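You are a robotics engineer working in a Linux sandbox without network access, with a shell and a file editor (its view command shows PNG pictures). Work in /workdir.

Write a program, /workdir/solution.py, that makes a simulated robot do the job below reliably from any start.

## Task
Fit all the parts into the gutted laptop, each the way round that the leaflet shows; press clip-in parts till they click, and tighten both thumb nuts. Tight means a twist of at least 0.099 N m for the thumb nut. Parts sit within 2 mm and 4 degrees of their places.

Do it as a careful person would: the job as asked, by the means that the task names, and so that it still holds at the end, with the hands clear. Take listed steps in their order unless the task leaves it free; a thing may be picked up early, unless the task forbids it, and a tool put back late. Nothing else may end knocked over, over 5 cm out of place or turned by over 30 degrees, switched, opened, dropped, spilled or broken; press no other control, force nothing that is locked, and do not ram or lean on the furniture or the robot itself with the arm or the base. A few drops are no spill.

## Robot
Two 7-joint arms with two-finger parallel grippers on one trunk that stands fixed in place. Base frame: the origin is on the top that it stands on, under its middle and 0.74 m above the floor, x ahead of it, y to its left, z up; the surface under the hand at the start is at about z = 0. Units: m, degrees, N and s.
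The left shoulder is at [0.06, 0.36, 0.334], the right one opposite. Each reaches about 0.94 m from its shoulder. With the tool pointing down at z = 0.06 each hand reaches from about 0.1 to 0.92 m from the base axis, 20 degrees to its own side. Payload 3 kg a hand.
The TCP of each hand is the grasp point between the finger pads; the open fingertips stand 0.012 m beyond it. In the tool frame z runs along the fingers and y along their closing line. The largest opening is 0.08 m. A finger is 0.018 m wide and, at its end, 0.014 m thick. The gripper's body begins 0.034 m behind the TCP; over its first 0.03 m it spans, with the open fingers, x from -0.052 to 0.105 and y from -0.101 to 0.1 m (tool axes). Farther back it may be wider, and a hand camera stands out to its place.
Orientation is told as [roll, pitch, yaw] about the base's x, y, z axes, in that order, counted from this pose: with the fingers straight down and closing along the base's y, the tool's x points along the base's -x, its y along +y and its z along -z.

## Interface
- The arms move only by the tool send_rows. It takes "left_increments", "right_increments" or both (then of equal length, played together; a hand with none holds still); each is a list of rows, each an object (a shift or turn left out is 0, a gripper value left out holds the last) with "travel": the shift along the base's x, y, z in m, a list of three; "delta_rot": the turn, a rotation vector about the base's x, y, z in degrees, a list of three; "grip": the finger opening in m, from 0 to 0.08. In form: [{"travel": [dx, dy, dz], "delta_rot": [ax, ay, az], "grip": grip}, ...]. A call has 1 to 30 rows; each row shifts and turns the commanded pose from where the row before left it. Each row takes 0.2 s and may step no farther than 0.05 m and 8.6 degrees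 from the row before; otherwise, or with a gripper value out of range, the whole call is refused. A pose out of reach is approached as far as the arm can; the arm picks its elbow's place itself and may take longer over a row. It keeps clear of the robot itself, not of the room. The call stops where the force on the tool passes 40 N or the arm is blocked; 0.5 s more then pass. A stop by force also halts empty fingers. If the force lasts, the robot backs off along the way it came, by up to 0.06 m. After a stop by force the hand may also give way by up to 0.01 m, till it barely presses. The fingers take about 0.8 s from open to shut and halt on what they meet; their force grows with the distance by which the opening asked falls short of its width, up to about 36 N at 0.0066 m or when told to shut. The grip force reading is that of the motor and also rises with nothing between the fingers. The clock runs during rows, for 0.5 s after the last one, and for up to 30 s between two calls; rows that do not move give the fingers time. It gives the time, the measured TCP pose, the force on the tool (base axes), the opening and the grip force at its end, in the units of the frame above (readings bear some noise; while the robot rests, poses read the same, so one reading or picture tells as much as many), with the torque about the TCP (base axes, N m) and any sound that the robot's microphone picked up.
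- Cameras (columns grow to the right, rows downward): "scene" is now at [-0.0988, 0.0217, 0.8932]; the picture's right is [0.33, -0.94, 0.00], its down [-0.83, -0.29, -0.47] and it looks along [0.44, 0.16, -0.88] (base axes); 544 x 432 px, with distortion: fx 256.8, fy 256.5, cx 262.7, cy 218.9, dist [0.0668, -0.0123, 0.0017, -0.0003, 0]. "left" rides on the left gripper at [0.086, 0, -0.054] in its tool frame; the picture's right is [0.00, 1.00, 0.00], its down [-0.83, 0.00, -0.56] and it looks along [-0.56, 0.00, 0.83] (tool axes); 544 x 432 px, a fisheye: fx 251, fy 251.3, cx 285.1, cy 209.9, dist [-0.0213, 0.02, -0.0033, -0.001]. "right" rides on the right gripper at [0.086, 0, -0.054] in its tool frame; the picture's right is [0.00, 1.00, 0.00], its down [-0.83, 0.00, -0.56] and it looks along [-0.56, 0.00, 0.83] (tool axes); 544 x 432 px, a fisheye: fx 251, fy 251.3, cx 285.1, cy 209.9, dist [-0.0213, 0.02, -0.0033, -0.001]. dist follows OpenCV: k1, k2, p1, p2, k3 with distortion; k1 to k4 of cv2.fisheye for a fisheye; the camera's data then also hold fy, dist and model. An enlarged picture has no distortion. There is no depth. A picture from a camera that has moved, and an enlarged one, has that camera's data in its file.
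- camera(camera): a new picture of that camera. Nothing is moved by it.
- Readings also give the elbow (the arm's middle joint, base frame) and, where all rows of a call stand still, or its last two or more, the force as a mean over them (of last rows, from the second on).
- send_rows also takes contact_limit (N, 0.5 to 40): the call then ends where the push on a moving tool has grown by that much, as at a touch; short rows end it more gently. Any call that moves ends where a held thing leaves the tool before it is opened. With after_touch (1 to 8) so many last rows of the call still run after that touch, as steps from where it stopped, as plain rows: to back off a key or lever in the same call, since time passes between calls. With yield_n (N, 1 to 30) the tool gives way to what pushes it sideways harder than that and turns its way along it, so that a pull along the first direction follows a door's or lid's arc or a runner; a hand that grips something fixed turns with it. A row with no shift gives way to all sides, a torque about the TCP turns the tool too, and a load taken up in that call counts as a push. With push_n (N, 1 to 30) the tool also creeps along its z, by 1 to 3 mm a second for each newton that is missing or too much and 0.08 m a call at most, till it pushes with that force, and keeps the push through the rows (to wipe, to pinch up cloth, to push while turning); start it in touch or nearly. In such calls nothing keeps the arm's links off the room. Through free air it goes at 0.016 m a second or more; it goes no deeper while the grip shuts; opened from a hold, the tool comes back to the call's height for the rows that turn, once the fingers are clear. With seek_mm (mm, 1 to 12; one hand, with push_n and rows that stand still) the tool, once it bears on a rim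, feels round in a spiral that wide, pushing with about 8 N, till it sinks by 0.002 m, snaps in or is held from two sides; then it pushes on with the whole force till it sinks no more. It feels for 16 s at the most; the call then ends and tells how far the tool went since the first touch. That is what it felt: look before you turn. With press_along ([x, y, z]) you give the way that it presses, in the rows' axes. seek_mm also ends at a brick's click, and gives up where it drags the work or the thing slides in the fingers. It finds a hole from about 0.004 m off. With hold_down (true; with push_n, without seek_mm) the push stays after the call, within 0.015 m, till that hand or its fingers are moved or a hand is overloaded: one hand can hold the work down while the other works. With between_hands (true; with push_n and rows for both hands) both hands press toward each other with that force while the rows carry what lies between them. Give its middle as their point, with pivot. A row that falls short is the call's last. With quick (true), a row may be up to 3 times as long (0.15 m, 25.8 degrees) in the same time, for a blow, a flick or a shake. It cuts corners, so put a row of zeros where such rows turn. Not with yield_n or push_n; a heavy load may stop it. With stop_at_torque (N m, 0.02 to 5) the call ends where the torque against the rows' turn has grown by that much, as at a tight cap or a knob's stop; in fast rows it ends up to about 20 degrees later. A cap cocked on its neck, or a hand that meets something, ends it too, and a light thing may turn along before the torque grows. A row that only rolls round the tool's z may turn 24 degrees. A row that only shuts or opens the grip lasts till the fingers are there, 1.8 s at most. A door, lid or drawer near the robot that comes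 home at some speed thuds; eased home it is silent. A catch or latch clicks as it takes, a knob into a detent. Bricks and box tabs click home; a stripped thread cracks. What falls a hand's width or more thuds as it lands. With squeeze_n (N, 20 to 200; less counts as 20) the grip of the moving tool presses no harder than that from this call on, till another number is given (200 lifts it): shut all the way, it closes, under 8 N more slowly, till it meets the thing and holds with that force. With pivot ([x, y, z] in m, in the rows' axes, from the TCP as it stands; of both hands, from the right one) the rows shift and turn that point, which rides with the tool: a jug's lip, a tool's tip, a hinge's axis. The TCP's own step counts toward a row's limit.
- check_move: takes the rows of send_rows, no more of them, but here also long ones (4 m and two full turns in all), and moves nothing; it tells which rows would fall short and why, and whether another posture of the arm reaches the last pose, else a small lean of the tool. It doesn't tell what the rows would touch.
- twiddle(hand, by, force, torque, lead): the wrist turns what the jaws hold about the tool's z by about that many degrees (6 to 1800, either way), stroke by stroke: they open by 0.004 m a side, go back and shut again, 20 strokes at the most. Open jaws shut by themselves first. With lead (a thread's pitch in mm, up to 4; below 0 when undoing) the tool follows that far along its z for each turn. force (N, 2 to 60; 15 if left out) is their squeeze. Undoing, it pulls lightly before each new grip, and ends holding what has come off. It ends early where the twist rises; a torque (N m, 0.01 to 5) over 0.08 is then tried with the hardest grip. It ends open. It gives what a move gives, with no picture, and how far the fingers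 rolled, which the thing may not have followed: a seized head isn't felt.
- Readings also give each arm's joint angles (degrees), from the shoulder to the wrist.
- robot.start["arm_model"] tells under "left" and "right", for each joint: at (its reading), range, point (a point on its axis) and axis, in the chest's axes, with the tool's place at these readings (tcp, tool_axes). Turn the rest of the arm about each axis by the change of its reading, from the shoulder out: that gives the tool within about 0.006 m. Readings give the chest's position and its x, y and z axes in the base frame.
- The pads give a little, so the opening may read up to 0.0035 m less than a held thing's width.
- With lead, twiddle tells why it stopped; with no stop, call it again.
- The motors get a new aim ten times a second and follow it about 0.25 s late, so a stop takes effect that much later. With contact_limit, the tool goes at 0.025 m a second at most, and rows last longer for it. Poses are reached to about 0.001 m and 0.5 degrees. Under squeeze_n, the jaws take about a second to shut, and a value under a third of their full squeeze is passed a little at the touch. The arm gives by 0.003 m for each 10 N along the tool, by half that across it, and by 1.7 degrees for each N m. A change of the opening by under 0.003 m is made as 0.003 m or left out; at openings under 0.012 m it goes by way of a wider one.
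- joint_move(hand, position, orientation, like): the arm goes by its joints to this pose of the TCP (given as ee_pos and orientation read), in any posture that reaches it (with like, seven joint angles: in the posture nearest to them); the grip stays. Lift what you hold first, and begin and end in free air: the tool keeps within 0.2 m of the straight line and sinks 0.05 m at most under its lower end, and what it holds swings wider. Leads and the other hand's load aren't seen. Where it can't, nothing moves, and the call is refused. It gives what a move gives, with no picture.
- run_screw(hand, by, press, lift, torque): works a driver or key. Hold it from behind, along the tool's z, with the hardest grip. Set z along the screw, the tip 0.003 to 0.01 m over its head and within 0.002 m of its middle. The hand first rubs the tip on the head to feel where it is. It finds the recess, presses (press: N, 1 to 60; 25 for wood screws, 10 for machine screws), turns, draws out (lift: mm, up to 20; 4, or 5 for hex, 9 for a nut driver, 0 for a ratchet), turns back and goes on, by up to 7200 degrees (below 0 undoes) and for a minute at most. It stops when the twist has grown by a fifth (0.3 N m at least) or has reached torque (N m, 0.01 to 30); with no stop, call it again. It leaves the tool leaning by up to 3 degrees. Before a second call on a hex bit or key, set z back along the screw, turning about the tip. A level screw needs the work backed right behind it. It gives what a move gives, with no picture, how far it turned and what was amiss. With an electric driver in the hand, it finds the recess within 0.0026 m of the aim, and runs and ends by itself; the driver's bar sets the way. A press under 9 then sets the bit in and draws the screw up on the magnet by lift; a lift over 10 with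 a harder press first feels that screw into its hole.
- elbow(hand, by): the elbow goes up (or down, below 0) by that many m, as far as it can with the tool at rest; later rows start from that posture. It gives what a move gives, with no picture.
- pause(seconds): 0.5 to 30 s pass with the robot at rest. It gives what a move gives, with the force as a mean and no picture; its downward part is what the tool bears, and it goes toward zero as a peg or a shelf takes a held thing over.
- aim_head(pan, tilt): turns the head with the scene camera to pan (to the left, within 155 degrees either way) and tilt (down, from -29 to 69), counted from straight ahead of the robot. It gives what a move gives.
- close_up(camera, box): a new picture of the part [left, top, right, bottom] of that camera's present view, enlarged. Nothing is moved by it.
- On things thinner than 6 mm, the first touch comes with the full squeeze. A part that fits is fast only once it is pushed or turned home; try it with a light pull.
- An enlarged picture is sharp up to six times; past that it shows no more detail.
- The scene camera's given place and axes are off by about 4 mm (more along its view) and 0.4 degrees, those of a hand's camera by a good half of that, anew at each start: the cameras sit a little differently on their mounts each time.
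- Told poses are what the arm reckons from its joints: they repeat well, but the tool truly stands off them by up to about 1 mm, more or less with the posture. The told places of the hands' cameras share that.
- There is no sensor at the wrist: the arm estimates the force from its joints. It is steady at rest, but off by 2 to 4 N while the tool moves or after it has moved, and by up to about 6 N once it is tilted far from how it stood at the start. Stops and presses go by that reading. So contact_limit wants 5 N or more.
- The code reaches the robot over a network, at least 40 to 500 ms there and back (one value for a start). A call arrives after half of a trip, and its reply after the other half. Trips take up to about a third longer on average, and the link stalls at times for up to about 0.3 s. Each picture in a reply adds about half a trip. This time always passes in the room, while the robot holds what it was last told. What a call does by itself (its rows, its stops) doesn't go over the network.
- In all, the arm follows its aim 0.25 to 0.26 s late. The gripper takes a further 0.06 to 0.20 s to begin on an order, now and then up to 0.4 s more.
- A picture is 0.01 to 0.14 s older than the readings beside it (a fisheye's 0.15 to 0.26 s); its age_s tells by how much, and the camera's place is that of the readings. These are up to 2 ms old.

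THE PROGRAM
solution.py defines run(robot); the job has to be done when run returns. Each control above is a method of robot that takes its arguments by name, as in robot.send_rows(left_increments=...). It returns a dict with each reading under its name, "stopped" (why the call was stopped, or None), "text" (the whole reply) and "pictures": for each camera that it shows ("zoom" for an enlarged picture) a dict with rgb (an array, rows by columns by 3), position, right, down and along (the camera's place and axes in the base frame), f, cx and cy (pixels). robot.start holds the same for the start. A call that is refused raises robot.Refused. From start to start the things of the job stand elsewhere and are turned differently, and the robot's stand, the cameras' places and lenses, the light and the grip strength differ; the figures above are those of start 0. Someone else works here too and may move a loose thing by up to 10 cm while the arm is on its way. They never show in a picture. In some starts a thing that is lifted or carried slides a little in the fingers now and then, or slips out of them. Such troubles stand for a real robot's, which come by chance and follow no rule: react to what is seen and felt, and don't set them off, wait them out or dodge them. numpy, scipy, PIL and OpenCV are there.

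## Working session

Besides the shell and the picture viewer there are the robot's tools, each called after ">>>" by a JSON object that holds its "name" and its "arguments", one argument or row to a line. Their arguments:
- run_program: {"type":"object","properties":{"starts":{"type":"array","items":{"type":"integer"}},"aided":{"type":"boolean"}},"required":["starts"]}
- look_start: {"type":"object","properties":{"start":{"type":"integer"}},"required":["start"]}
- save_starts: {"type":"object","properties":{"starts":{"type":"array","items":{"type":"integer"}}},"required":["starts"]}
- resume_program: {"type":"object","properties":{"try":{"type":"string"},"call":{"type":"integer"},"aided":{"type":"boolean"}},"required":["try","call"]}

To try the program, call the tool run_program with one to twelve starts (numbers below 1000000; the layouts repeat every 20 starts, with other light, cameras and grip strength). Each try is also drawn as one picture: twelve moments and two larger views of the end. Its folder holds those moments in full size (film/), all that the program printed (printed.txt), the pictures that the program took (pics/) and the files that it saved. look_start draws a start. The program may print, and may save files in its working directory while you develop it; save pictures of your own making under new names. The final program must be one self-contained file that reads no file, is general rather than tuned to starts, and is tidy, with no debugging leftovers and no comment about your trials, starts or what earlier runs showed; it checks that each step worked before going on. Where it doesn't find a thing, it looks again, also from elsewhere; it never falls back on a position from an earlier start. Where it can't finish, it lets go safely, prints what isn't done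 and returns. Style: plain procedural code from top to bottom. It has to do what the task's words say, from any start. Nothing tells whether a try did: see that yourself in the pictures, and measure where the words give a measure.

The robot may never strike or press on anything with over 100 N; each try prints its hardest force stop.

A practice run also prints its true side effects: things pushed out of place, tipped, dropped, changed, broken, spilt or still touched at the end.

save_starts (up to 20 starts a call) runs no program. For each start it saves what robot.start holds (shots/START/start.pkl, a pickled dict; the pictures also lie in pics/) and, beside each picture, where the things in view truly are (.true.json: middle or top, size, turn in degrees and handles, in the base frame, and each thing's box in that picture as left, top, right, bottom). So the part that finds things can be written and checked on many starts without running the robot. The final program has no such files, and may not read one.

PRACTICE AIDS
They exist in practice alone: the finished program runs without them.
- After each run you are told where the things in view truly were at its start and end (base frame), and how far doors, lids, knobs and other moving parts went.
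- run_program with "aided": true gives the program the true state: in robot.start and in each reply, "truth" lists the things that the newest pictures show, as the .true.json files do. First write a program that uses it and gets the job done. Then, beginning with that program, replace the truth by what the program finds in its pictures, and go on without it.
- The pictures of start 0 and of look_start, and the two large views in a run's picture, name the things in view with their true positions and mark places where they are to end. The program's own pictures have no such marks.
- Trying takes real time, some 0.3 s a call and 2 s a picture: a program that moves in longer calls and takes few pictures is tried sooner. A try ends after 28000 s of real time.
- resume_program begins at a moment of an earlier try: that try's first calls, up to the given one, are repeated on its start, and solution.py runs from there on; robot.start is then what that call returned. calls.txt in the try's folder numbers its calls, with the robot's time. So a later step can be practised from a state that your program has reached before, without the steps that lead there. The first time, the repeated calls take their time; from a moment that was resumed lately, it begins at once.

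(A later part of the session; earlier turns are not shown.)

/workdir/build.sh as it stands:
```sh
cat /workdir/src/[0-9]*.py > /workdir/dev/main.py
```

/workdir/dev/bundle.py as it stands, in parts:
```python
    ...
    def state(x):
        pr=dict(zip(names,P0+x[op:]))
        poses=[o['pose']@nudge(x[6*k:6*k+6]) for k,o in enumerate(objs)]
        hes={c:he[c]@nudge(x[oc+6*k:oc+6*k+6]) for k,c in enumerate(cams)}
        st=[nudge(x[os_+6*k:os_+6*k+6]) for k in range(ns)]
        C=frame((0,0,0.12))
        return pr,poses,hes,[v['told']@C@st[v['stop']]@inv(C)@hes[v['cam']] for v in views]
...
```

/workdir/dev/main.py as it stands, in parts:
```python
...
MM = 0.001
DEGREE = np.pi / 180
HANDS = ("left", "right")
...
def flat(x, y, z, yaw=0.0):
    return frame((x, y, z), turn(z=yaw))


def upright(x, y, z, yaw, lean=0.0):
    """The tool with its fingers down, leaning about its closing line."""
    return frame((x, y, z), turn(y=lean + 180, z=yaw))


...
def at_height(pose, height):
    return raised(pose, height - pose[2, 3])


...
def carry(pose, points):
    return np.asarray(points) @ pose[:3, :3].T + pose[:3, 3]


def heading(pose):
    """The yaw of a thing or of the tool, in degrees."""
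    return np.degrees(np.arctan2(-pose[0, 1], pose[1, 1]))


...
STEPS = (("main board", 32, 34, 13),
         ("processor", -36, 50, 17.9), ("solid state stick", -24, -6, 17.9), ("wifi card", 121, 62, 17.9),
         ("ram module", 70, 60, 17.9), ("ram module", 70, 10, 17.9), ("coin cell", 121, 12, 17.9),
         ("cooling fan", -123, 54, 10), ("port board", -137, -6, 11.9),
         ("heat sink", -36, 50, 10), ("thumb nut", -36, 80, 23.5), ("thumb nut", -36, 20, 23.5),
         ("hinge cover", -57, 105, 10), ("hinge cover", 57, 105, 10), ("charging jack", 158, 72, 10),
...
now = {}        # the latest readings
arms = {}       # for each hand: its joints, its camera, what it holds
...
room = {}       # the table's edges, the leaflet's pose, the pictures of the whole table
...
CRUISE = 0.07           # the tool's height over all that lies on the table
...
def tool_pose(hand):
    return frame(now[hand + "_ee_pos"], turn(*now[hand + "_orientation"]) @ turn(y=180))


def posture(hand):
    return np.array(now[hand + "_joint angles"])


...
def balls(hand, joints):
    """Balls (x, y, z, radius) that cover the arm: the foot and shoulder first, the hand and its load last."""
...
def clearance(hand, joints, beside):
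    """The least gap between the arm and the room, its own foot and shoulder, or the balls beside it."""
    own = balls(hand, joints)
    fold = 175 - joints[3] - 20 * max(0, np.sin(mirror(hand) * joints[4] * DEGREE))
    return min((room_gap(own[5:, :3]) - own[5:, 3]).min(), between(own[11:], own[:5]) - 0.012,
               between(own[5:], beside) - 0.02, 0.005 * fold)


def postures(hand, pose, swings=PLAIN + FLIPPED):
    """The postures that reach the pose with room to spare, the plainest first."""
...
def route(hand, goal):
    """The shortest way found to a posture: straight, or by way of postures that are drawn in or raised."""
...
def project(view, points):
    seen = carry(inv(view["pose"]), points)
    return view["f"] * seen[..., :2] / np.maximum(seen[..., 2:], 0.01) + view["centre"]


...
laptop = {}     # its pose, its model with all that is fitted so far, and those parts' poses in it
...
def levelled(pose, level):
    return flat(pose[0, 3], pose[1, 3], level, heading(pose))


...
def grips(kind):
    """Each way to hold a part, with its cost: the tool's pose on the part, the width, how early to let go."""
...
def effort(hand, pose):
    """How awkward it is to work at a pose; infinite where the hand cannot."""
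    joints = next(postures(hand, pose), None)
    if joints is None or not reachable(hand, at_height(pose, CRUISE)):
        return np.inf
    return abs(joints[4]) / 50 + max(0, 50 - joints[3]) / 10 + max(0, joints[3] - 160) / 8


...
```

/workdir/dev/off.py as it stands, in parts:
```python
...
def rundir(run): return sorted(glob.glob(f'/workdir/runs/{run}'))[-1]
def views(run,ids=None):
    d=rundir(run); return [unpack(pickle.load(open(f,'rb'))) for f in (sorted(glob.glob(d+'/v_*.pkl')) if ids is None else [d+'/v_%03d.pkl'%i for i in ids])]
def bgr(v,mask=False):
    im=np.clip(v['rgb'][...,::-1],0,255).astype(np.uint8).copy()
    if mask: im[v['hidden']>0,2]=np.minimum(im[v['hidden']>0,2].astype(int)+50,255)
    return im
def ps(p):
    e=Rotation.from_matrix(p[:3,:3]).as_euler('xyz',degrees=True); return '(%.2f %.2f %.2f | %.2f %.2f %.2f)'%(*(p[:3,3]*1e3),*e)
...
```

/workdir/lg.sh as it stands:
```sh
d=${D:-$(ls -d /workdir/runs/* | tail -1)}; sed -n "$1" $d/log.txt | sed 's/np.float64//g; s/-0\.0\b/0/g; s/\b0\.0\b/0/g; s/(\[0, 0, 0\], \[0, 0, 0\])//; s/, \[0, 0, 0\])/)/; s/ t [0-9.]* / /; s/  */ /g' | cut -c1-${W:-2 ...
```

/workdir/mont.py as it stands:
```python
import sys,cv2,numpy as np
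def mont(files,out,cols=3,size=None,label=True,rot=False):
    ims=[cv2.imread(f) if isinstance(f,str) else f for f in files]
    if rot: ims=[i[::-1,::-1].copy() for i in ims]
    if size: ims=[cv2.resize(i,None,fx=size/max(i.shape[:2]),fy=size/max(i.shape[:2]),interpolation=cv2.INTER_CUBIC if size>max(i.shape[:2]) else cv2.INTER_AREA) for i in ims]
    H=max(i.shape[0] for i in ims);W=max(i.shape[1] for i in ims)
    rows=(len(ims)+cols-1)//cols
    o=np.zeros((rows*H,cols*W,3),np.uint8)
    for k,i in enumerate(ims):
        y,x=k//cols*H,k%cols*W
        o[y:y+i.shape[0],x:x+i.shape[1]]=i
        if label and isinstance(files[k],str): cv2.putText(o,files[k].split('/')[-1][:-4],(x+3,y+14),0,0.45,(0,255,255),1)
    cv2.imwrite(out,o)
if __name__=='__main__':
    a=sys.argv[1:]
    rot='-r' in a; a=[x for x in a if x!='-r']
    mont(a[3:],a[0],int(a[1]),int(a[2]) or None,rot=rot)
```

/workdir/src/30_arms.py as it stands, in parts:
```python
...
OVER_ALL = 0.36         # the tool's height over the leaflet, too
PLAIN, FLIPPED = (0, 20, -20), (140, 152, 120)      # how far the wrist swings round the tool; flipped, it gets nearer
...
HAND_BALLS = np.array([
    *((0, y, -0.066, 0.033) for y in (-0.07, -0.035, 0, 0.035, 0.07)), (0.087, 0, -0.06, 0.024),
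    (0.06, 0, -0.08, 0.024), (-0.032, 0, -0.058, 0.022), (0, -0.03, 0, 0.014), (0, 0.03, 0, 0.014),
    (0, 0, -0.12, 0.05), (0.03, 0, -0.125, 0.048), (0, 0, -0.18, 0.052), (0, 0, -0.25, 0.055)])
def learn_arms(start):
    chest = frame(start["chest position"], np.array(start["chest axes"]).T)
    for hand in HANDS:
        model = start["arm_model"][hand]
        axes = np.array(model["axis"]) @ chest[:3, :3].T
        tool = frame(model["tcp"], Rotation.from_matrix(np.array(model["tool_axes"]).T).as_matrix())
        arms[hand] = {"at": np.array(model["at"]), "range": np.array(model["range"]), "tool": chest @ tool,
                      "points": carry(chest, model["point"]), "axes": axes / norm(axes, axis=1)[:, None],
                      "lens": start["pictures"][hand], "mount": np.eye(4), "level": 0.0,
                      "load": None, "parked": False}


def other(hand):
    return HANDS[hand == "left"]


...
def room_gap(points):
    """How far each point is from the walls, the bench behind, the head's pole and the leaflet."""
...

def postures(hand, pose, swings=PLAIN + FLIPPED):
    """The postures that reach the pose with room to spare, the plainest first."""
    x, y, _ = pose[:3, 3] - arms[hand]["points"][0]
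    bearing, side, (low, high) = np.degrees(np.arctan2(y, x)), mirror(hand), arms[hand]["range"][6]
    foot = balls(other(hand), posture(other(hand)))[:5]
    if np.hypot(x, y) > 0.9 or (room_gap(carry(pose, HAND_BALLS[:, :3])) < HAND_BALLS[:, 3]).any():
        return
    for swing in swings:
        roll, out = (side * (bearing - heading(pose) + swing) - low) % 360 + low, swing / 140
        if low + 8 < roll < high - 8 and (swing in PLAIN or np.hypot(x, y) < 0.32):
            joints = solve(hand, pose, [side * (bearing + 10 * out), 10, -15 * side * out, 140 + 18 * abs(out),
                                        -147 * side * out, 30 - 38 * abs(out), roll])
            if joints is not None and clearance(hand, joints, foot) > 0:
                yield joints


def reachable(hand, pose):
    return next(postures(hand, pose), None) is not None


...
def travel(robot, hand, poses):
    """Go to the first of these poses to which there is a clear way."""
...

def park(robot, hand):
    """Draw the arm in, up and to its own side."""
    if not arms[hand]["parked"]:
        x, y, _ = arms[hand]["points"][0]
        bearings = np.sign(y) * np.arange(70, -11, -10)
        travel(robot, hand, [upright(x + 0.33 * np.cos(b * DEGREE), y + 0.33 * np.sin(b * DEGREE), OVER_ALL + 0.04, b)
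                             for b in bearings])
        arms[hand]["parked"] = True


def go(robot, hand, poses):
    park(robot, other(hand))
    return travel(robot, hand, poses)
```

View /workdir/runs/038_start0/film.png

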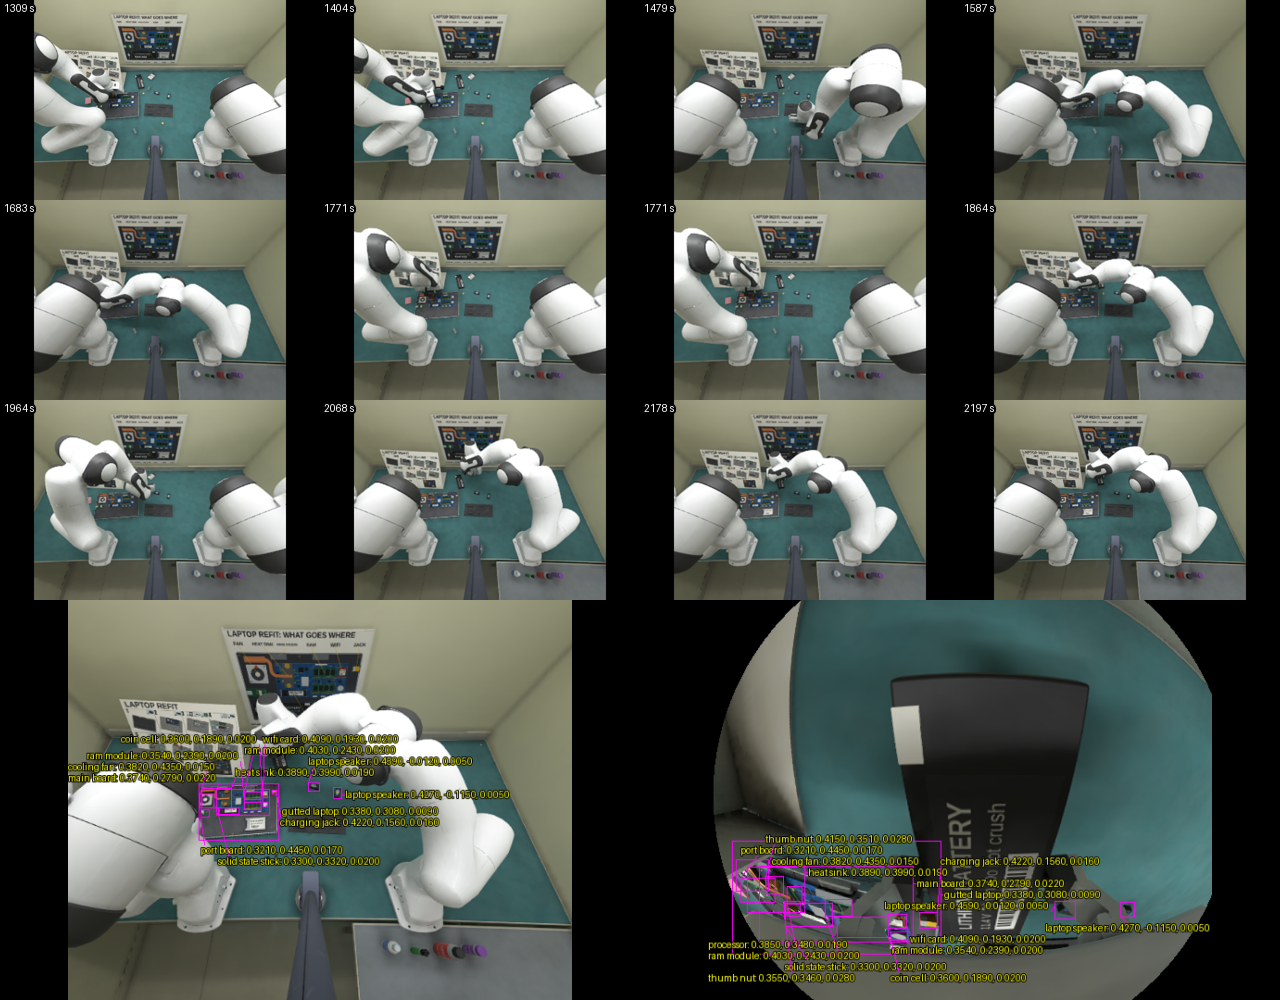

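```bash
cd /workdir; W=200 sh lg.sh '/^ *\(88[5-9]\|89[0-9]\|9[0-4][0-9]\|95[0-3]\) /p' | grep -v "check_laptop\|check_load" | cut -c1-165
```

```text
 885 266 join r 1.0 (482.0 94.8 100.7) [0.2, 0, 9.3] F [-1.5, -0.8, -1.3] gap 0.06 gf 0 
 886 266 join r 1.0 (366.8 -172.1 101.0) [0.2, -0.1, 31.4] F [-0.3, 0.5, -0.7] gap 0.06 gf 0.1 
 887 267 join r 1.0 (172.5 -670.5 400.7) [0.1, 0, -69.9] F [0.3, -0.3, -1.8] gap 0.06 gf 0.1 
 888 268 join l 0 (503.0 504.4 300.2) [0.4, 0.2, 18.0] F [2.6, 1.5, -1.2] gap 0.0596 gf 0 
 889 269 join l 2.0 (537.4 42.4 200.4) [0.1, -0.2, -33.8] F [1.7, 1.5, -2.4] gap 0.0596 gf 0.1 
 890 270 picture 14 left [ 0.502 0.064 -0. ] 0.16
 890 270 fit settle v 14 (505.14 57.69 -5.51 | -2.80 -4.27 -14.46) d (1.10 -0.72 -2.37 | -2.80 -4.16 0.32) ±(0.21 0.13 1.30 | 0.91 1.38 0.35) share 0.99
 890 270 fit settle v 14 (503.78 58.94 -0.07 | -0.04 0.01 -14.83) d (0.19 -0.14 -0.17 | -0.04 0.01 -0.16) ±(0.16 0.09 0.34 | 0.15 0.15 0.39) share 0.89
 890 270 <locate 5.0s ('hinge cover', '(505.14 57.69 -5.51 | -2.80 -4.27 -14.46)')
 890 270 <plans 0.0s [((0.4), 'left', -15, '(-0.00 6.50 18.40 | 180.00 0.00 -90.00)'), ((0.6), 'left', 165, '(-0.00 6.50 18.40 | 180.00 0.00 -90.00)')]
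 891 271 join l 1.0 (520.9 123.5 79.9) [-4.3, 2.8, 75.2] F [2.1, 1.0, 0.1] gap 0.0596 gf 0.1 
 892 271 send l (520.9 123.5 79.9) [-4.3, 2.8, 75.2] F [2.1, 0.9, 0.1] gap 0.0756 gf 0.1 
 893 272 picture 15 left [ 0.505 0.058 -0. ] 0.038542867825258925
 893 272 fit settle v 15 (504.28 58.47 -0.20 | -0.89 -2.77 -14.98) d (-0.64 0.28 5.39 | 1.87 1.53 -0.45) ±(0.22 0.09 0.31 | 0.50 1.81 0.28) share 0.73
 893 272 fit settle v 15 (503.99 58.68 -0.03 | -0.02 0.00 -14.64) d (0.17 0.01 -0.13 | -0.02 0.00 0.38) ±(0.06 0.05 0.23 | 0.15 0.15 0.14) share 0.72
 894 272 join l 1.0 (506.2 65.0 69.8) [-0.2, -0.2, 75.4] F [1.6, 2.6, -2.2] gap 0.0756 gf 0 
 895 273 send l ([-0.6, 0, -25.4], [-0.2, 0.2, 0]) (505.5 65.0 44.4) [0.2, 0, 75.4] F [1.5, 0.6, 0.2] gap 0.0756 gf 0 
 896 274 send l ([0, 0, -10.0]) (505.2 65.0 35.3) [0.2, 0, 75.4] F [2.4, 1.3, 0.4] gap 0.0756 gf 0.1 
 897 274 send l ([0.3, 0, -0.9]) (505.4 65.0 34.0) [0.2, 0, 75.4] F [2.4, 1.9, 0.7] gap 0.0756 gf 0.1 
 898 275 picture 16 left [0.504 0.059 0.005] 0.038542867825258925
 898 275 fit pick v 16 (504.29 58.65 0.50 | 0.06 0.03 -14.69) d (0.31 0.05 0.52 | 0.08 0.03 -0.04) ±(0.06 0.15 0.15 | 0.15 0.14 0.15) share 0.77
 899 275 send l (505.3 64.8 33.9) [0.1, 0.3, 75.4] F [2.8, 1.4, 0.2] gap 0.0556 gf 0.1 
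 900 276 send l ([0.5, 0, -4.0]) (505.5 64.5 29.4) [0.2, 0.3, 75.4] F [1.4, 1.2, 0.3] gap 0.0556 gf 0 
 901 276 send l ([0.4, 0.3, -4.0]) (507.0 65.1 26.0) [0.1, 0.3, 75.4] F [0.8, 1.6, -0.1] gap 0.0556 gf 0 
 902 276 send l ([-0.8, -0.1, -4.0]) (505.5 65.3 21.9) [0.1, 0.3, 75.4] F [1.8, 1.3, -0.4] gap 0.0556 gf 0.2 
 903 277 send l ([0.4, -0.3, -3.0]) (505.8 65.0 18.7) [0.2, 0.3, 75.4] F [3.1, 1.0, 0.3] gap 0.0556 gf 0.1 
 904 277 send l (505.8 65.0 18.7) [0.1, 0.3, 75.4] F [3.2, 1.1, 0.2] gap 0.0448 gf 0 
 905 278 send l (505.8 64.9 18.8) [0.2, 0.3, 75.4] F [3.2, 1.4, 0.6] gap 0.0436 gf 18.3 
 906 278 send l (505.7 64.9 18.7) [0.2, 0.3, 75.3] F [3.3, 1.4, 0.4] gap 0.0432 gf 35.5 
 907 279 send l ([0, 0, 12.0]) (506.0 64.9 31.2) [0.2, 0.3, 75.3] F [1.7, 1.5, -1.3] gap 0.0432 gf 34.9 
 908 280 send l ([0, 0, 38.8]) (505.7 65.0 69.9) [0.2, 0.3, 75.3] F [1.7, 2.8, -2.5] gap 0.0432 gf 35.3 
 909 280 picture 17 left [0.504 0.059 0.057] 0.038542867825258925
 909 280 <pick 10.6s (0.97 -0.22 -0.10 | 0.18 -10.98 0.53)
 909 280 CHECKPOINT picked12 call 909
 910 282 join l 1.0 (446.5 374.4 70.3) [0.3, 11.0, 5.5] F [4.5, 1.4, -2.0] gap 0.0432 gf 34.2 
 911 283 picture 18 left [0.439 0.374 0.057] 0.038542867825258925
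 912 284 picture 19 left [0.419 0.372 0.01 ] 0.12
 913 284 send l ([-0.6, -0.1, -11.2], [-0.5, 0.2, -0.7]) (445.4 374.3 58.5) [-0.2, 11.0, 4.4] F [2.1, 0.5, -0.4] gap 0.0432 gf 34.5 
 914 285 send l ([0.4, 0, -4.0], [0, 0, 0.2]) (446.5 374.3 54.7) [-0.2, 11.0, 4.4] F [1.5, 0.7, -0.1] gap 0.0432 gf 34.7 
 915 286 send l ([-0.5, 0, -3.6], [0, 0, 0.2]) (445.9 374.2 51.3) [-0.2, 11.0, 5.0] F [0.8, -0.2, 0.5] gap 0.0432 gf 35.3 
 916 287 picture 20 left [0.438 0.373 0.037] 0.038542867825258925
 917 288 picture 21 left [0.418 0.372 0.01 ] 0.12
 918 289 send l ([-0.4, 0, -4.0], [0, 0, -0.3]) (445.0 374.3 47.4) [-0.2, 11.1, 4.5] F [2.7, -0.6, 0.2] gap 0.0432 gf 35.1 
 919 289 send l ([0.3, 0, -4.0]) (446.1 374.6 43.5) [-0.2, 11.1, 4.4] F [2.6, -0.3, -0.3] gap 0.0432 gf 35.1 
 920 290 send l ([-0.5, -0.2, -3.7], [0, 0, 0.2]) (445.9 374.3 39.7) [-0.2, 11.1, 4.5] F [3.3, 0.4, 0] gap 0.0432 gf 35.1 
 921 291 picture 22 left [0.438 0.373 0.026] 0.038542867825258925
 922 291 picture 23 left [0.418 0.372 0.01 ] 0.12
 923 292 send l ([-0.2, 0, -1.5]) (445.5 374.0 38.2) [-0.2, 11.1, 4.5] F [3.1, 0.3, -0.1] gap 0.0432 gf 34.8 
 924 292 send l ([0.1, 0.2, -1.5]) (445.6 373.8 36.6) [-0.2, 11.1, 4.5] F [3.0, 0.4, 0.1] gap 0.0432 gf 34.9 
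 925 294 send l ([0, 0.4, -1.5]) (445.7 374.0 35.8) [-0.2, 11.1, 4.5] F [2.8, 0.4, 1.5] gap 0.0432 gf 34.0 
 926 295 send l ([0, 0.2, -1.5]) (445.9 374.3 35.8) [-0.2, 11.1, 4.4] F [1.9, -1.9, 5.7] gap 0.0432 gf 35.8 
 927 296 send l ([-0.2, 0, -1.5], [0, 0, 0.2]) (446.1 374.3 35.7) [-0.1, 11.0, 4.9] F [2.0, 0.4, 10.8] gap 0.0432 gf 35.2 
 928 297 send l ([0, 0, -1.5]) (446.1 374.3 35.7) [-0.1, 11.1, 4.9] F [1.1, 0.5, 13.8] gap 0.0432 gf 34.7 
 929 298 send l ([0, 0, -1.5]) (446.5 374.4 35.6) [-0.1, 11.1, 4.9] F [-0.8, 0.6, 19.7] gap 0.0432 gf 34.8 
 929 298 <set_in 17.6s 0.006724345573078776
 929 298 CHECKPOINT in12 call 929
 930 299 send l (446.4 374.4 35.5) [-0.2, 11.1, 4.9] F [3.7, 1.1, -0.1] gap 0.0472 gf 0.1 
 931 301 send l ([0, 0, 18.0]) (445.3 374.5 46.8) [-0.2, 11.1, 4.9] F [3.1, 1.6, -3.2] gap 0.0472 gf 0 
 932 301 send l ([1.1, -0.1, 6.7]) (446.7 374.5 52.8) [-0.2, 11.1, 4.9] F [2.2, 1.6, -3.2] gap 0.0472 gf 0.1 
 933 301 send l ([-6.1, -1.2, -4.2]) (440.4 373.4 49.0) [-0.2, 11.1, 4.9] F [2.8, 2.2, -1.0] gap 0.0472 gf 0 
 934 302 send l (440.6 373.4 49.0) [-0.2, 11.1, 4.9] F [3.0, 2.3, -0.9] gap 0 gf 28.0 
 935 302 send l ([0, 0, -6.0]) (440.6 373.5 43.2) [-0.2, 11.1, 4.9] F [1.5, 2.1, 0.6] gap 0 gf 28.5 
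 936 303 send l ([0, -0.2, -4.6]) (440.2 373.4 38.4) [-0.2, 11.1, 4.9] F [1.8, 2.2, -0.2] gap 0 gf 28.4 
 937 303 send l ([0, 0, -2.5]) (440.2 373.4 36.4) [-0.2, 11.1, 4.9] F [2.3, 2.6, 0] gap 0 gf 28.1 
 938 304 send l ([0, 0, -2.5]) (440.5 373.4 36.1) [-0.2, 11.1, 4.9] F [0.2, 2.0, 5.6] gap 0 gf 28.2 
 939 306 send l ([-0.1, 0, -1.6]) (440.7 373.2 35.6) [-0.2, 10.9, 4.9] F [1.1, 2.0, 9.4] gap 0 gf 28.4 
 940 307 send l ([0, 0, -1.6]) (441.5 373.4 34.8) [-0.2, 10.8, 4.9] F [0.9, 2.3, 12.1] gap 0 gf 28.2 
 941 308 send l ([-0.1, 0, -1.6]) (441.5 373.4 34.7) [-0.2, 10.8, 4.9] F [-1.7, 2.0, 17.0] gap 0 gf 28.3 
 942 309 send l ([-0.2, 0, -1.6]) (441.6 373.4 34.7) [-0.2, 10.8, 4.9] F [-2.9, 2.0, 19.9] gap 0 gf 27.3 
 943 310 send l ([-0.3, 0, -1.6]) (441.6 373.4 34.6) [-0.2, 10.6, 4.9] F [-2.1, 2.0, 24.8] gap 0 gf 28.0 
 944 311 send l ([-0.3, 0, -1.6]) (441.7 373.4 34.5) [-0.2, 10.6, 4.9] F [-3.1, 2.0, 27.8] gap 0 gf 27.8 
 945 313 send l ([-0.3, 0, -0.9]) (441.7 373.5 34.5) [-0.2, 10.5, 4.9] F [-1.8, 1.8, 30.0] gap 0 gf 28.2 
 946 314 send l ([-0.3, 0, -0.5]) (441.7 373.5 34.5) [-0.2, 10.5, 4.9] F [-2.9, 1.7, 32.9] gap 0 gf 27.9 
 947 315 send l ([0, 0, 12.9]) (439.8 373.6 36.1) [-0.2, 11.0, 4.9] F [5.5, 2.1, 1.1] gap 0 gf 27.7 
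 948 316 send l ([0.8, -0.3, 26.5], [0, 0.1, 0]) (439.4 373.4 62.2) [-0.2, 11.1, 4.9] F [3.0, 0.2, -1.2] gap 0 gf 28.0 
 948 316 <press 14.9s 0.0018586249790613282
 949 316 send l ([0, 0, 7.8]) (439.4 373.4 69.5) [-0.2, 11.1, 4.9] F [3.4, 2.5, -2.5] gap 0 gf 27.6 
 950 317 join l 0 (497.0 378.4 99.7) [0.1, 0.1, 5.0] F [1.7, 0.7, -3.1] gap 0 gf 28.1 
 951 317 send l (496.7 378.2 99.8) [0.1, 0, 5.0] F [1.9, 0.8, -3.0] gap 0.0604 gf 0.1 
 952 318 picture 24 left [0.43 0.372 0.01 ] 0.12
 953 319 picture 25 left [0.438 0.373 0.015] 0.038542867825258925
 953 319 fit inspect v 25 (437.56 373.89 10.91 | -0.90 0.12 -85.53) d (-0.42 -0.31 1.32 | -0.99 -0.11 -0.03) ±(0.13 0.07 0.30 | 0.31 0.89 0.21) share 0.90
 953 319 <inspect 2.7s ('(-0.42 -0.31 1.32 | -0.99 -0.11 -0.03)', (0.8976234766279607))
 953 319 CHECKPOINT done12 call 953
```

```bash
cd /workdir; W=200 sh lg.sh '/check_load v \(17\|18\|20\|22\|29\|30\|32\|34\) /p' | cut -c1-165; python - <<'E'
import sys; sys.path.insert(0,'dev')
from off import *
V=views('038_start0',[15,16,17,22,25,37])
ims=[cv2.resize(bgr(v),None,fx=.75,fy=.75) for v in V]
cv2.imwrite('pics/a.png',np.vstack([np.hstack(ims[:3]),np.hstack(ims[3:])]))
E
```

```text
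 909 280 fit check_load v 17 (504.31 58.83 51.73 | 0.20 0.03 -14.72) d (-0.00 0.08 0.03 | 0.14 0.01 -0.03) ±(0.30 0.12 0.11 | 0.27 0.35 0.33) share 0.42
 909 280 fit check_load v 17 (504.21 58.96 51.86 | 1.13 1.05 -14.41) d (-0.14 0.17 0.16 | 1.07 1.02 0.27) ±(0.72 0.17 0.17 | 0.35 1.15 1.14) share 0.64
 909 280 fit check_load v 17 (504.87 61.14 50.72 | 10.68 0.02 -15.27) d (-0.04 2.45 -0.98 | 10.62 -0.01 -0.58) ±(0.66 0.27 0.33 | 0.35 1.20 0.88) share 0.73
 911 283 fit check_load v 18 (439.25 373.57 52.32 | -0.15 0.11 -85.15) d (-0.01 0.14 0.13 | -0.13 0.10 -0.07) ±(0.30 0.11 0.12 | 0.26 0.37 0.30) share 0.36
 911 283 fit check_load v 18 (438.67 373.20 51.10 | 0.18 0.63 -84.67) d (0.30 -0.47 -1.08 | 0.20 0.62 0.41) ±(0.30 0.16 0.17 | 0.28 1.11 0.86) share 0.68
 911 283 fit check_load v 18 (438.35 373.26 51.43 | -0.08 0.60 -84.70) d (0.21 -0.79 -0.76 | -0.06 0.59 0.38) ±(0.31 0.40 0.44 | 0.42 1.11 0.87) share 0.68
 916 287 fit check_load v 20 (438.49 372.95 32.50 | -0.06 0.12 -85.07) d (-0.02 0.42 0.39 | -0.24 -0.02 0.00) ±(0.28 0.10 0.11 | 0.22 0.36 0.27) share 0.85
 916 287 fit check_load v 20 (438.30 373.20 32.73 | -0.08 0.14 -85.09) d (-0.28 0.26 0.62 | -0.26 0.00 -0.01) ±(0.35 0.14 0.17 | 0.26 1.09 0.82) share 0.86
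 916 287 fit check_load v 20 (438.35 373.18 32.67 | -0.12 0.11 -85.10) d (-0.27 0.30 0.57 | -0.30 -0.03 -0.03) ±(0.35 0.25 0.31 | 0.32 1.11 0.83) share 0.86
 921 291 fit check_load v 22 (438.34 373.07 20.84 | -0.14 0.11 -85.60) d (0.01 0.31 0.31 | -0.21 -0.03 -0.03) ±(0.28 0.10 0.11 | 0.21 0.35 0.27) share 0.87
 921 291 fit check_load v 22 (438.21 372.87 21.03 | -0.17 -0.09 -85.77) d (0.20 0.17 0.51 | -0.25 -0.23 -0.19) ±(0.59 0.14 0.16 | 0.26 1.05 0.79) share 0.86
 921 291 fit check_load v 22 (438.17 372.85 21.07 | -0.24 -0.09 -85.77) d (0.22 0.13 0.55 | -0.32 -0.23 -0.19) ±(0.57 0.25 0.29 | 0.32 1.05 0.79) share 0.86
 979 334 fit check_load v 29 (126.75 151.06 51.95 | -0.15 0.03 29.56) d (-0.04 0.32 0.39 | -0.19 0.23 -0.14) ±(0.30 0.12 0.11 | 0.28 0.33 0.33) share 0.44
 979 334 fit check_load v 29 (126.85 150.92 52.16 | -0.18 0.18 29.64) d (-0.02 0.15 0.60 | -0.22 0.38 -0.06) ±(0.69 0.18 0.16 | 0.43 1.04 1.07) share 0.44
 979 334 fit check_load v 29 (125.23 153.71 49.91 | 8.40 0.22 29.66) d (-0.05 3.37 -1.65 | 8.36 0.42 -0.04) ±(0.65 0.31 0.37 | 0.57 1.22 0.95) share 0.49
 981 336 fit check_load v 30 (446.84 259.68 51.20 | 0.22 -0.31 -85.28) d (0.04 0.12 0.19 | -0.22 -0.21 0.12) ±(0.31 0.14 0.12 | 0.28 0.43 0.37) share 0.12
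 981 336 fit check_load v 30 (446.59 259.76 50.27 | 0.80 0.20 -85.50) d (-0.07 -0.13 -0.74 | 0.36 0.29 -0.10) ±(0.73 0.19 0.19 | 0.44 1.27 1.33) share 0.33
 981 336 fit check_load v 30 (450.48 260.04 49.62 | 10.55 0.38 -85.29) d (-0.04 3.77 -1.42 | 10.11 0.48 0.11) ±(0.65 0.31 0.39 | 0.36 1.28 0.95) share 0.63
 987 341 fit check_load v 32 (448.36 261.15 31.62 | 0.23 0.48 -85.23) d (-0.02 0.00 0.07 | 0.08 0.09 -0.07) ±(0.29 0.10 0.12 | 0.23 0.37 0.27) share 0.81
 987 341 fit check_load v 32 (448.29 261.17 31.79 | 0.42 0.61 -85.14) d (-0.05 -0.07 0.24 | 0.28 0.22 0.01) ±(0.69 0.14 0.18 | 0.28 1.24 0.91) share 0.81
 987 341 fit check_load v 32 (447.79 261.12 32.44 | 0.43 0.50 -85.22) d (-0.04 -0.56 0.89 | 0.28 0.11 -0.07) ±(0.69 0.25 0.30 | 0.32 1.11 0.84) share 0.81
 992 345 fit check_load v 34 (448.60 260.63 20.20 | 0.57 0.47 -85.22) d (-0.00 -0.07 -0.05 | 0.42 0.08 -0.07) ±(0.29 0.10 0.11 | 0.22 0.36 0.27) share 0.74
 992 345 fit check_load v 34 (448.65 260.59 20.19 | 0.85 0.49 -85.23) d (0.04 -0.02 -0.05 | 0.70 0.10 -0.07) ±(0.69 0.14 0.17 | 0.27 1.07 0.81) share 0.75
 992 345 fit check_load v 34 (448.54 260.62 20.37 | 1.07 0.54 -85.18) d (-0.00 -0.12 0.12 | 0.92 0.15 -0.03) ±(0.69 0.29 0.34 | 0.35 1.05 0.79) share 0.75
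```

View /workdir/pics/a.png

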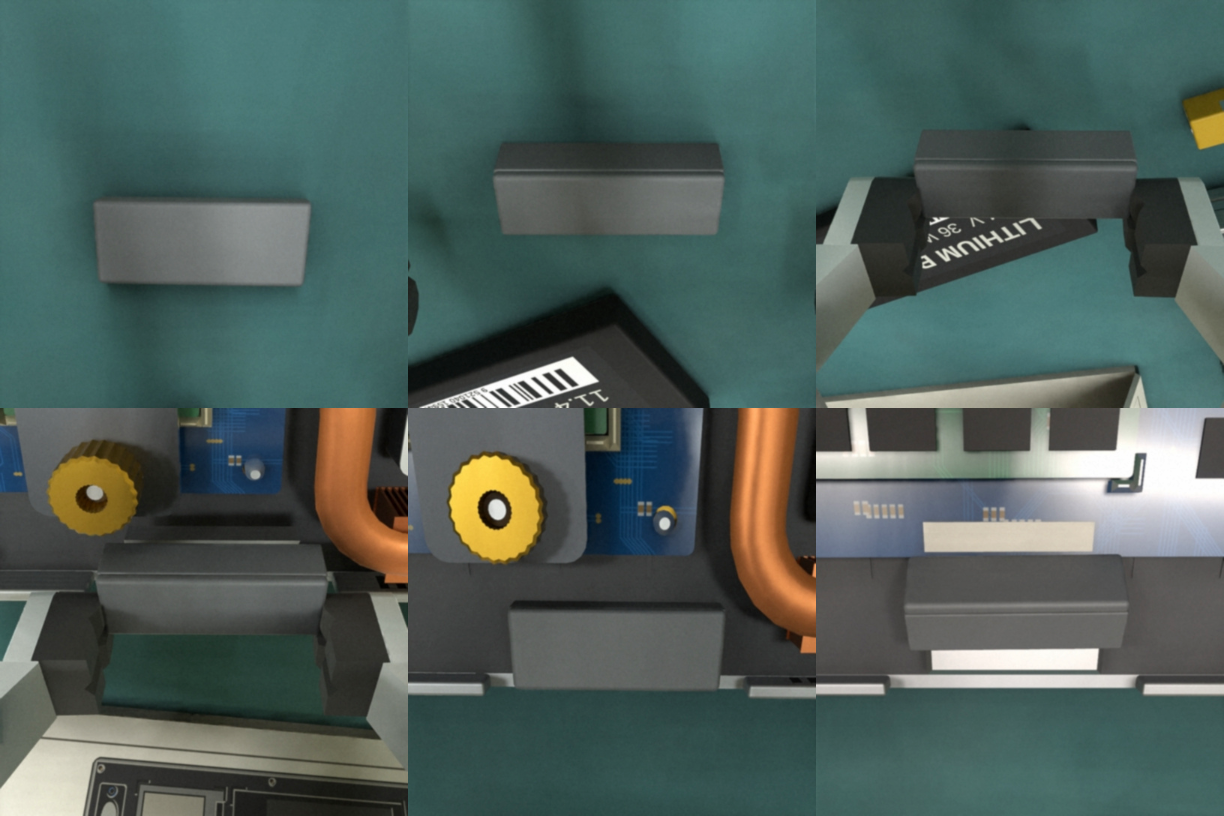

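```bash
cd /workdir; grep -n "picture" runs/038_start0/log.txt | awk '{printf "%s:%s ", $5,$6}' | head -c 900; echo; python - <<'E'
import sys; sys.path.insert(0,'dev')
from off import *
V=views('038_start0',[15,16,17,27,28,29])
P=[flat(.504,.0587,0,-14.65)]*2+[flat(.504,.0587,0.0512,-14.65)]
ims=[]
for v,p in zip(V[:3],P):
    im=bgr(v); k=2
    im=cv2.resize(im,None,fx=k,fy=k,interpolation=cv2.INTER_CUBIC); im=np.clip(im*1.6,0,255).astype(np.uint8)
    for z in (0,0.010):
        c=project(v,carry(p,[(sx*.022,sy*.008,z) for sx,sy in((1,1),(-1,1),(-1,-1),(1,-1))]))
        for q in c: cv2.drawMarker(im,tuple(((q+.5)*k-.5).round().astype(int)),(255,0,255),cv2.MARKER_CROSS,14,1)
    c=((project(v,carry(p,(0,0,.005))))*k).astype(int)
    ims.append(im[c[1]-170:c[1]+170,c[0]-370:c[0]+370] if c[0]>370 else im[:340,:740])
cv2.imwrite('pics/a.png',np.vstack(ims))
E
```

```text
0:left 1:left 2:left 3:right 4:right 5:right 6:right 7:right 8:right 9:right 10:right 11:right 12:right 13:right 14:left 15:left 16:left 17:left 18:left 19:left 20:left 21:left 22:left 23:left 24:left 25:left 26:right 27:right 28:right 29:right 30:right 31:right 32:right 33:right 34:right 35:right right:[0.44 right:[0.448 left:[ left:[0.45 left:[0.449 left:[0.449 left:[0.423 left:[0.421 left:[0.422 left:[0.421 left:[0.422 left:[0.421 left:[0.422 left:[0.422 left:[ right:[0.652 right:[0.653 right:[0.653 right:[0.275 right:[0.277 right:[0.276 right:[0.279 right:[0.276 right:[0.278 right:[0.277 right:[0.275 left:[0.581 right:[0.595 right:[0.596 right:[0.595 
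```

View /workdir/pics/a.png

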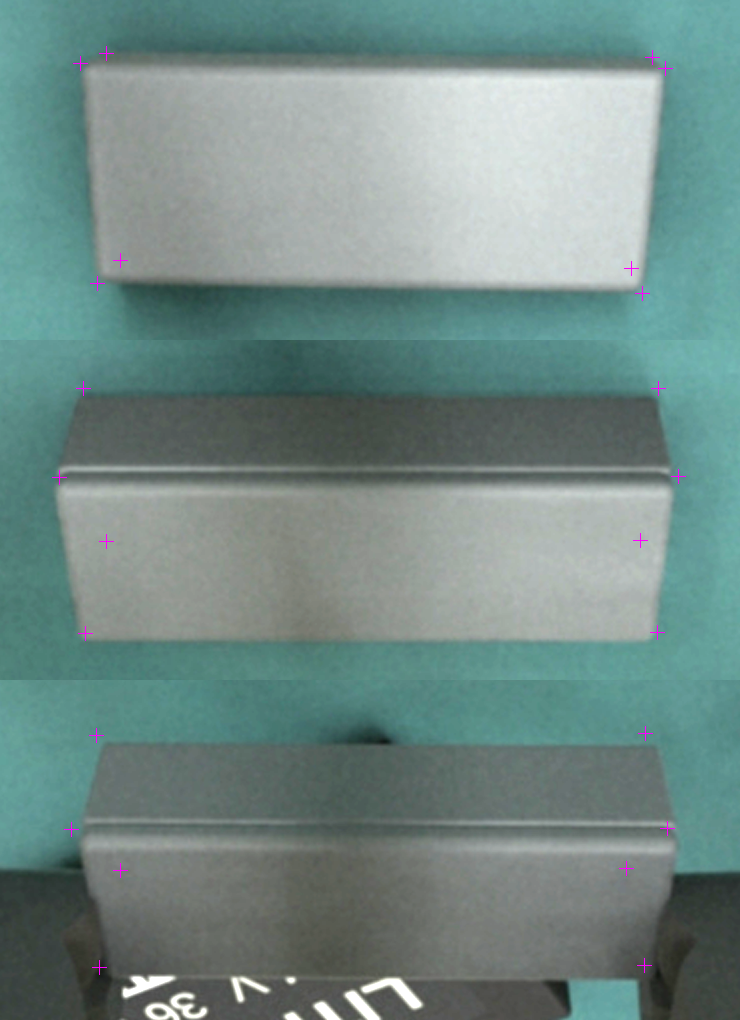

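```bash
cd /workdir; cat >> dev/off.py <<'E'
def ck(path):
    r,a,n,l,c=pickle.load(open('/workdir/runs/'+path+'.pkl','rb')); room.update(r); arms.update(a); now.update(n); laptop.update(l)
def seat_of(n): return flat(*np.array(STEPS[n][1:])*MM)
E
python - <<'E'
import sys; sys.path.insert(0,'dev')
from off import *
ck('038_start0/ck_picked16'); h='right'
load=arms[h]['load']; print(load['balls'].round(3)); print(posture(h),posture('left'),ps(tool_pose('left')))
p=at_height(laptop['pose']@seat_of(16)@inv(load['pose']),CRUISE); print(ps(p))
beside=balls('left',posture('left'))
for q in postures(h,p):
    print(q.round(), clearance(h,q,beside), route(h,q))
    own=balls(h,q); d=norm(own[5:,None,:3]-beside[:,:3],axis=2)-own[5:,None,3]-beside[:,3]; i,j=np.unravel_index(d.argmin(),d.shape); print(i+5,j,own[i+5].round(3),beside[j].round(3))
arms[h]['load']=None
for q in postures(h,p): print('noload',q.round(), clearance(h,q,beside))
E
```

```text
[[-0.08  -0.028  0.007  0.004]
 [-0.08  -0.028  0.015  0.004]
 [-0.08   0.028  0.007  0.004]
 [-0.08   0.028  0.015  0.004]
 [ 0.08  -0.028  0.008  0.004]
 [ 0.08  -0.028  0.016  0.004]
 [ 0.08   0.028  0.008  0.004]
 [ 0.08   0.028  0.016  0.004]]
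[  42.9   50.7    1.3   80.9   -1.4   48.2 -150. ] [-68.6 -42.   -1.2 146.6  -0.7  75.5   0.7] (173.10 670.00 400.10 | -179.90 -0.10 -110.00)
(265.57 346.92 70.00 | 179.87 -0.07 -85.59)
```

```bash
cd /workdir; python - <<'E'
p='src/30_arms.py'; s=open(p).read()
s=s.replace('''def postures(hand, pose, swings=PLAIN + FLIPPED):
    """The postures that reach the pose with room to spare, the plainest first."""''','''def postures(hand, pose, swings=PLAIN + FLIPPED, spare=0.0):
    """The postures that reach the pose with room to spare while the other arm rests, the plainest first."""''')
s=s.replace('''    foot = balls(other(hand), posture(other(hand)))[:5]
    if np.hypot(x, y) > 0.9 or (room_gap(carry(pose, HAND_BALLS[:, :3])) < HAND_BALLS[:, 3]).any():
        return
''','''    if np.hypot(x, y) > 0.9 or (room_gap(carry(pose, HAND_BALLS[:, :3])) < HAND_BALLS[:, 3]).any():
        return
''')
s=s.replace('''            if joints is not None and clearance(hand, joints, foot) > 0:
                yield joints''','''            if joints is not None and clearance(hand, joints, arms[other(hand)]["resting"]) > spare:
                yield joints''')
s=s.replace('''                      "load": None, "parked": False}''','''                      "load": None, "parked": False, "resting": np.array([[*carry(chest, model["point"][1]), 0.1]])}''')
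a=s.index('def park('); b=s.index('def go(')
s=s[:a]+'''def rest_poses(hand):
    """Where the arm is out of the way: drawn in, up and to its own side."""
    x, y, _ = arms[hand]["points"][0]
    poses = [upright(x + 0.33 * np.cos(b * DEGREE), y + 0.33 * np.sin(b * DEGREE), OVER_ALL + 0.04, b)
             for b in np.sign(y) * np.arange(90, -11, -10)]
    return [pose for pose in poses if reachable(hand, pose)]


def park(robot, hand):
    if not arms[hand]["parked"]:
        travel(robot, hand, rest_poses(hand))
        arms[hand].update(parked=True, resting=balls(hand, posture(hand)))


'''+s[b:]
open(p,'w').write(s)
E
sh build.sh; cat > dev/study.py <<'E'
from off import *
def layout(k):
    r,a,n=pickle.load(open(rundir(f'01[678]_start{k}')+'/state.pkl','rb')); room.clear(); room.update(r); now.update(n)
    for h in HANDS: arms[h]=dict(a[h],load=None,parked=False,level=0,resting=np.array([[*a[h]['points'][1],0.1]]))
    leaf,seen=pickle.load(open(f'/workdir/dev/seen{k}.pkl','rb')); room['leaflet']=leaf
    for h in HANDS:
        q=next(postures(h,rest_poses(h)[0])); arms[h]['resting']=balls(h,q); arms[h]['rest']=q; now[h+'_joint angles']=q
    laptop['pose']=levelled(seen['laptop'][0][1],0)
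    return seen
if __name__=='__main__':
  for k in range(20):
    seen=layout(k); L=laptop['pose']; s=''
    for n,(kind,*_) in enumerate(STEPS):
        seat=L@seat_of(n); out=''
        for h in HANDS:
            c=min((g['cost']+effort(h,seat@g['tool']) for g in grips(kind)))
            out+=h[0].upper() if c<2 else h[0] if np.isfinite(c) else '-'
        s+=' '+out
    print('%2d'%k,'(%.2f %.2f %3.0f)'%(L[0,3],L[1,3],heading(L)),'rest',[round(arms[h]['rest'][0]) for h in HANDS],s)
E
cd dev; echo "                               brd cpu ssd wif ram ram coi fan prt snk nut nut hng hng jck dsk bat spk spk"; time python study.py
```

```text
                               brd cpu ssd wif ram ram coi fan prt snk nut nut hng hng jck dsk bat spk spk
 0 (0.34 0.31 -86) rest [-90, -90]  LR LR lR LR LR LR LR Lr lr Lr Lr LR Lr LR LR lR lr lr LR
 1 (0.30 0.15 -93) rest [-90, -90]  LR LR LR LR LR LR LR LR lR LR LR LR LR LR LR LR lR lr LR
 2 (0.32 0.21 -88) rest [-90, -90]  LR LR lR LR LR LR LR LR lR LR LR LR LR LR LR LR lR lr LR
 3 (0.31 0.31 -84) rest [-90, -90]  LR LR lR LR LR LR LR Lr lr L- LR lR Lr LR LR lR l- l- LR
 4 (0.31 0.16 -94) rest [-90, -90]  LR LR LR LR LR LR LR LR lR LR LR LR LR LR LR LR lR lr LR
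 5 (0.36 0.30 -90) rest [-90, -90]  LR LR LR LR LR LR LR Lr Lr L- Lr LR Lr LR LR lR lR lr LR
 6 (0.33 0.20 -90) rest [-90, -90]  LR LR LR LR LR LR LR LR lR LR LR LR LR LR LR LR lR lr LR
 7 (0.33 0.41 -90) rest [-90, -60]  Lr L- l- LR LR lR LR L- L- L- L- L- L- Lr LR lr lr L- lR
 8 (0.30 0.21 -89) rest [-90, -90]  LR LR lR LR LR LR LR LR lR LR LR lR LR LR LR LR lR lr LR
 9 (0.32 0.51 -88) rest [-90, -30]  L- L- L- L- L- l- l- L- L- L- L- L- L- L- LR l- l- L- lr
10 (0.29 0.05 -90) rest [-40, -90]  LR LR LR LR LR LR LR LR LR LR LR LR LR LR LR LR LR lR LR
11 (0.34 0.31 -90) rest [-90, -90]  LR LR lR LR LR LR LR Lr Lr L- LR LR Lr LR LR lR lr lr LR
12 (0.34 0.07 -91) rest [-40, -90]  LR LR LR LR LR LR LR LR LR LR LR LR LR LR LR LR LR lR LR
13 (0.28 0.26 -90) rest [-90, -90]  lR lR lR LR LR LR LR lr lr LR LR lR LR LR LR lR l- l- LR
14 (0.32 0.32 -89) rest [-90, -90]  LR LR lR LR LR LR LR Lr lr L- Lr lR Lr LR LR lR l- l- lR
15 (0.28 0.20 -91) rest [-90, -90]  LR LR lR LR LR LR LR lR lR LR LR lR LR LR LR LR lR lr LR
16 (0.28 0.28 -90) rest [-90, -90]  lR lR lR LR LR lR LR lr lr LR LR lR LR LR LR lR -- l- lR
17 (0.32 0.42 -90) rest [-90, -70]  Lr L- l- LR LR lR lR L- L- L- L- L- L- Lr LR lr l- l- lR
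18 (0.28 0.26 -90) rest [-90, -90]  lR lR lR LR LR LR LR lr lr LR LR lR LR LR LR lR l- l- LR
19 (0.32 0.31 -86) rest [-90, -90]  LR LR lR LR LR LR LR Lr lr Lr LR lR Lr LR LR lR l- l- lR
real	0m31.847s
user	0m31.569s
sys	0m0.087s
```

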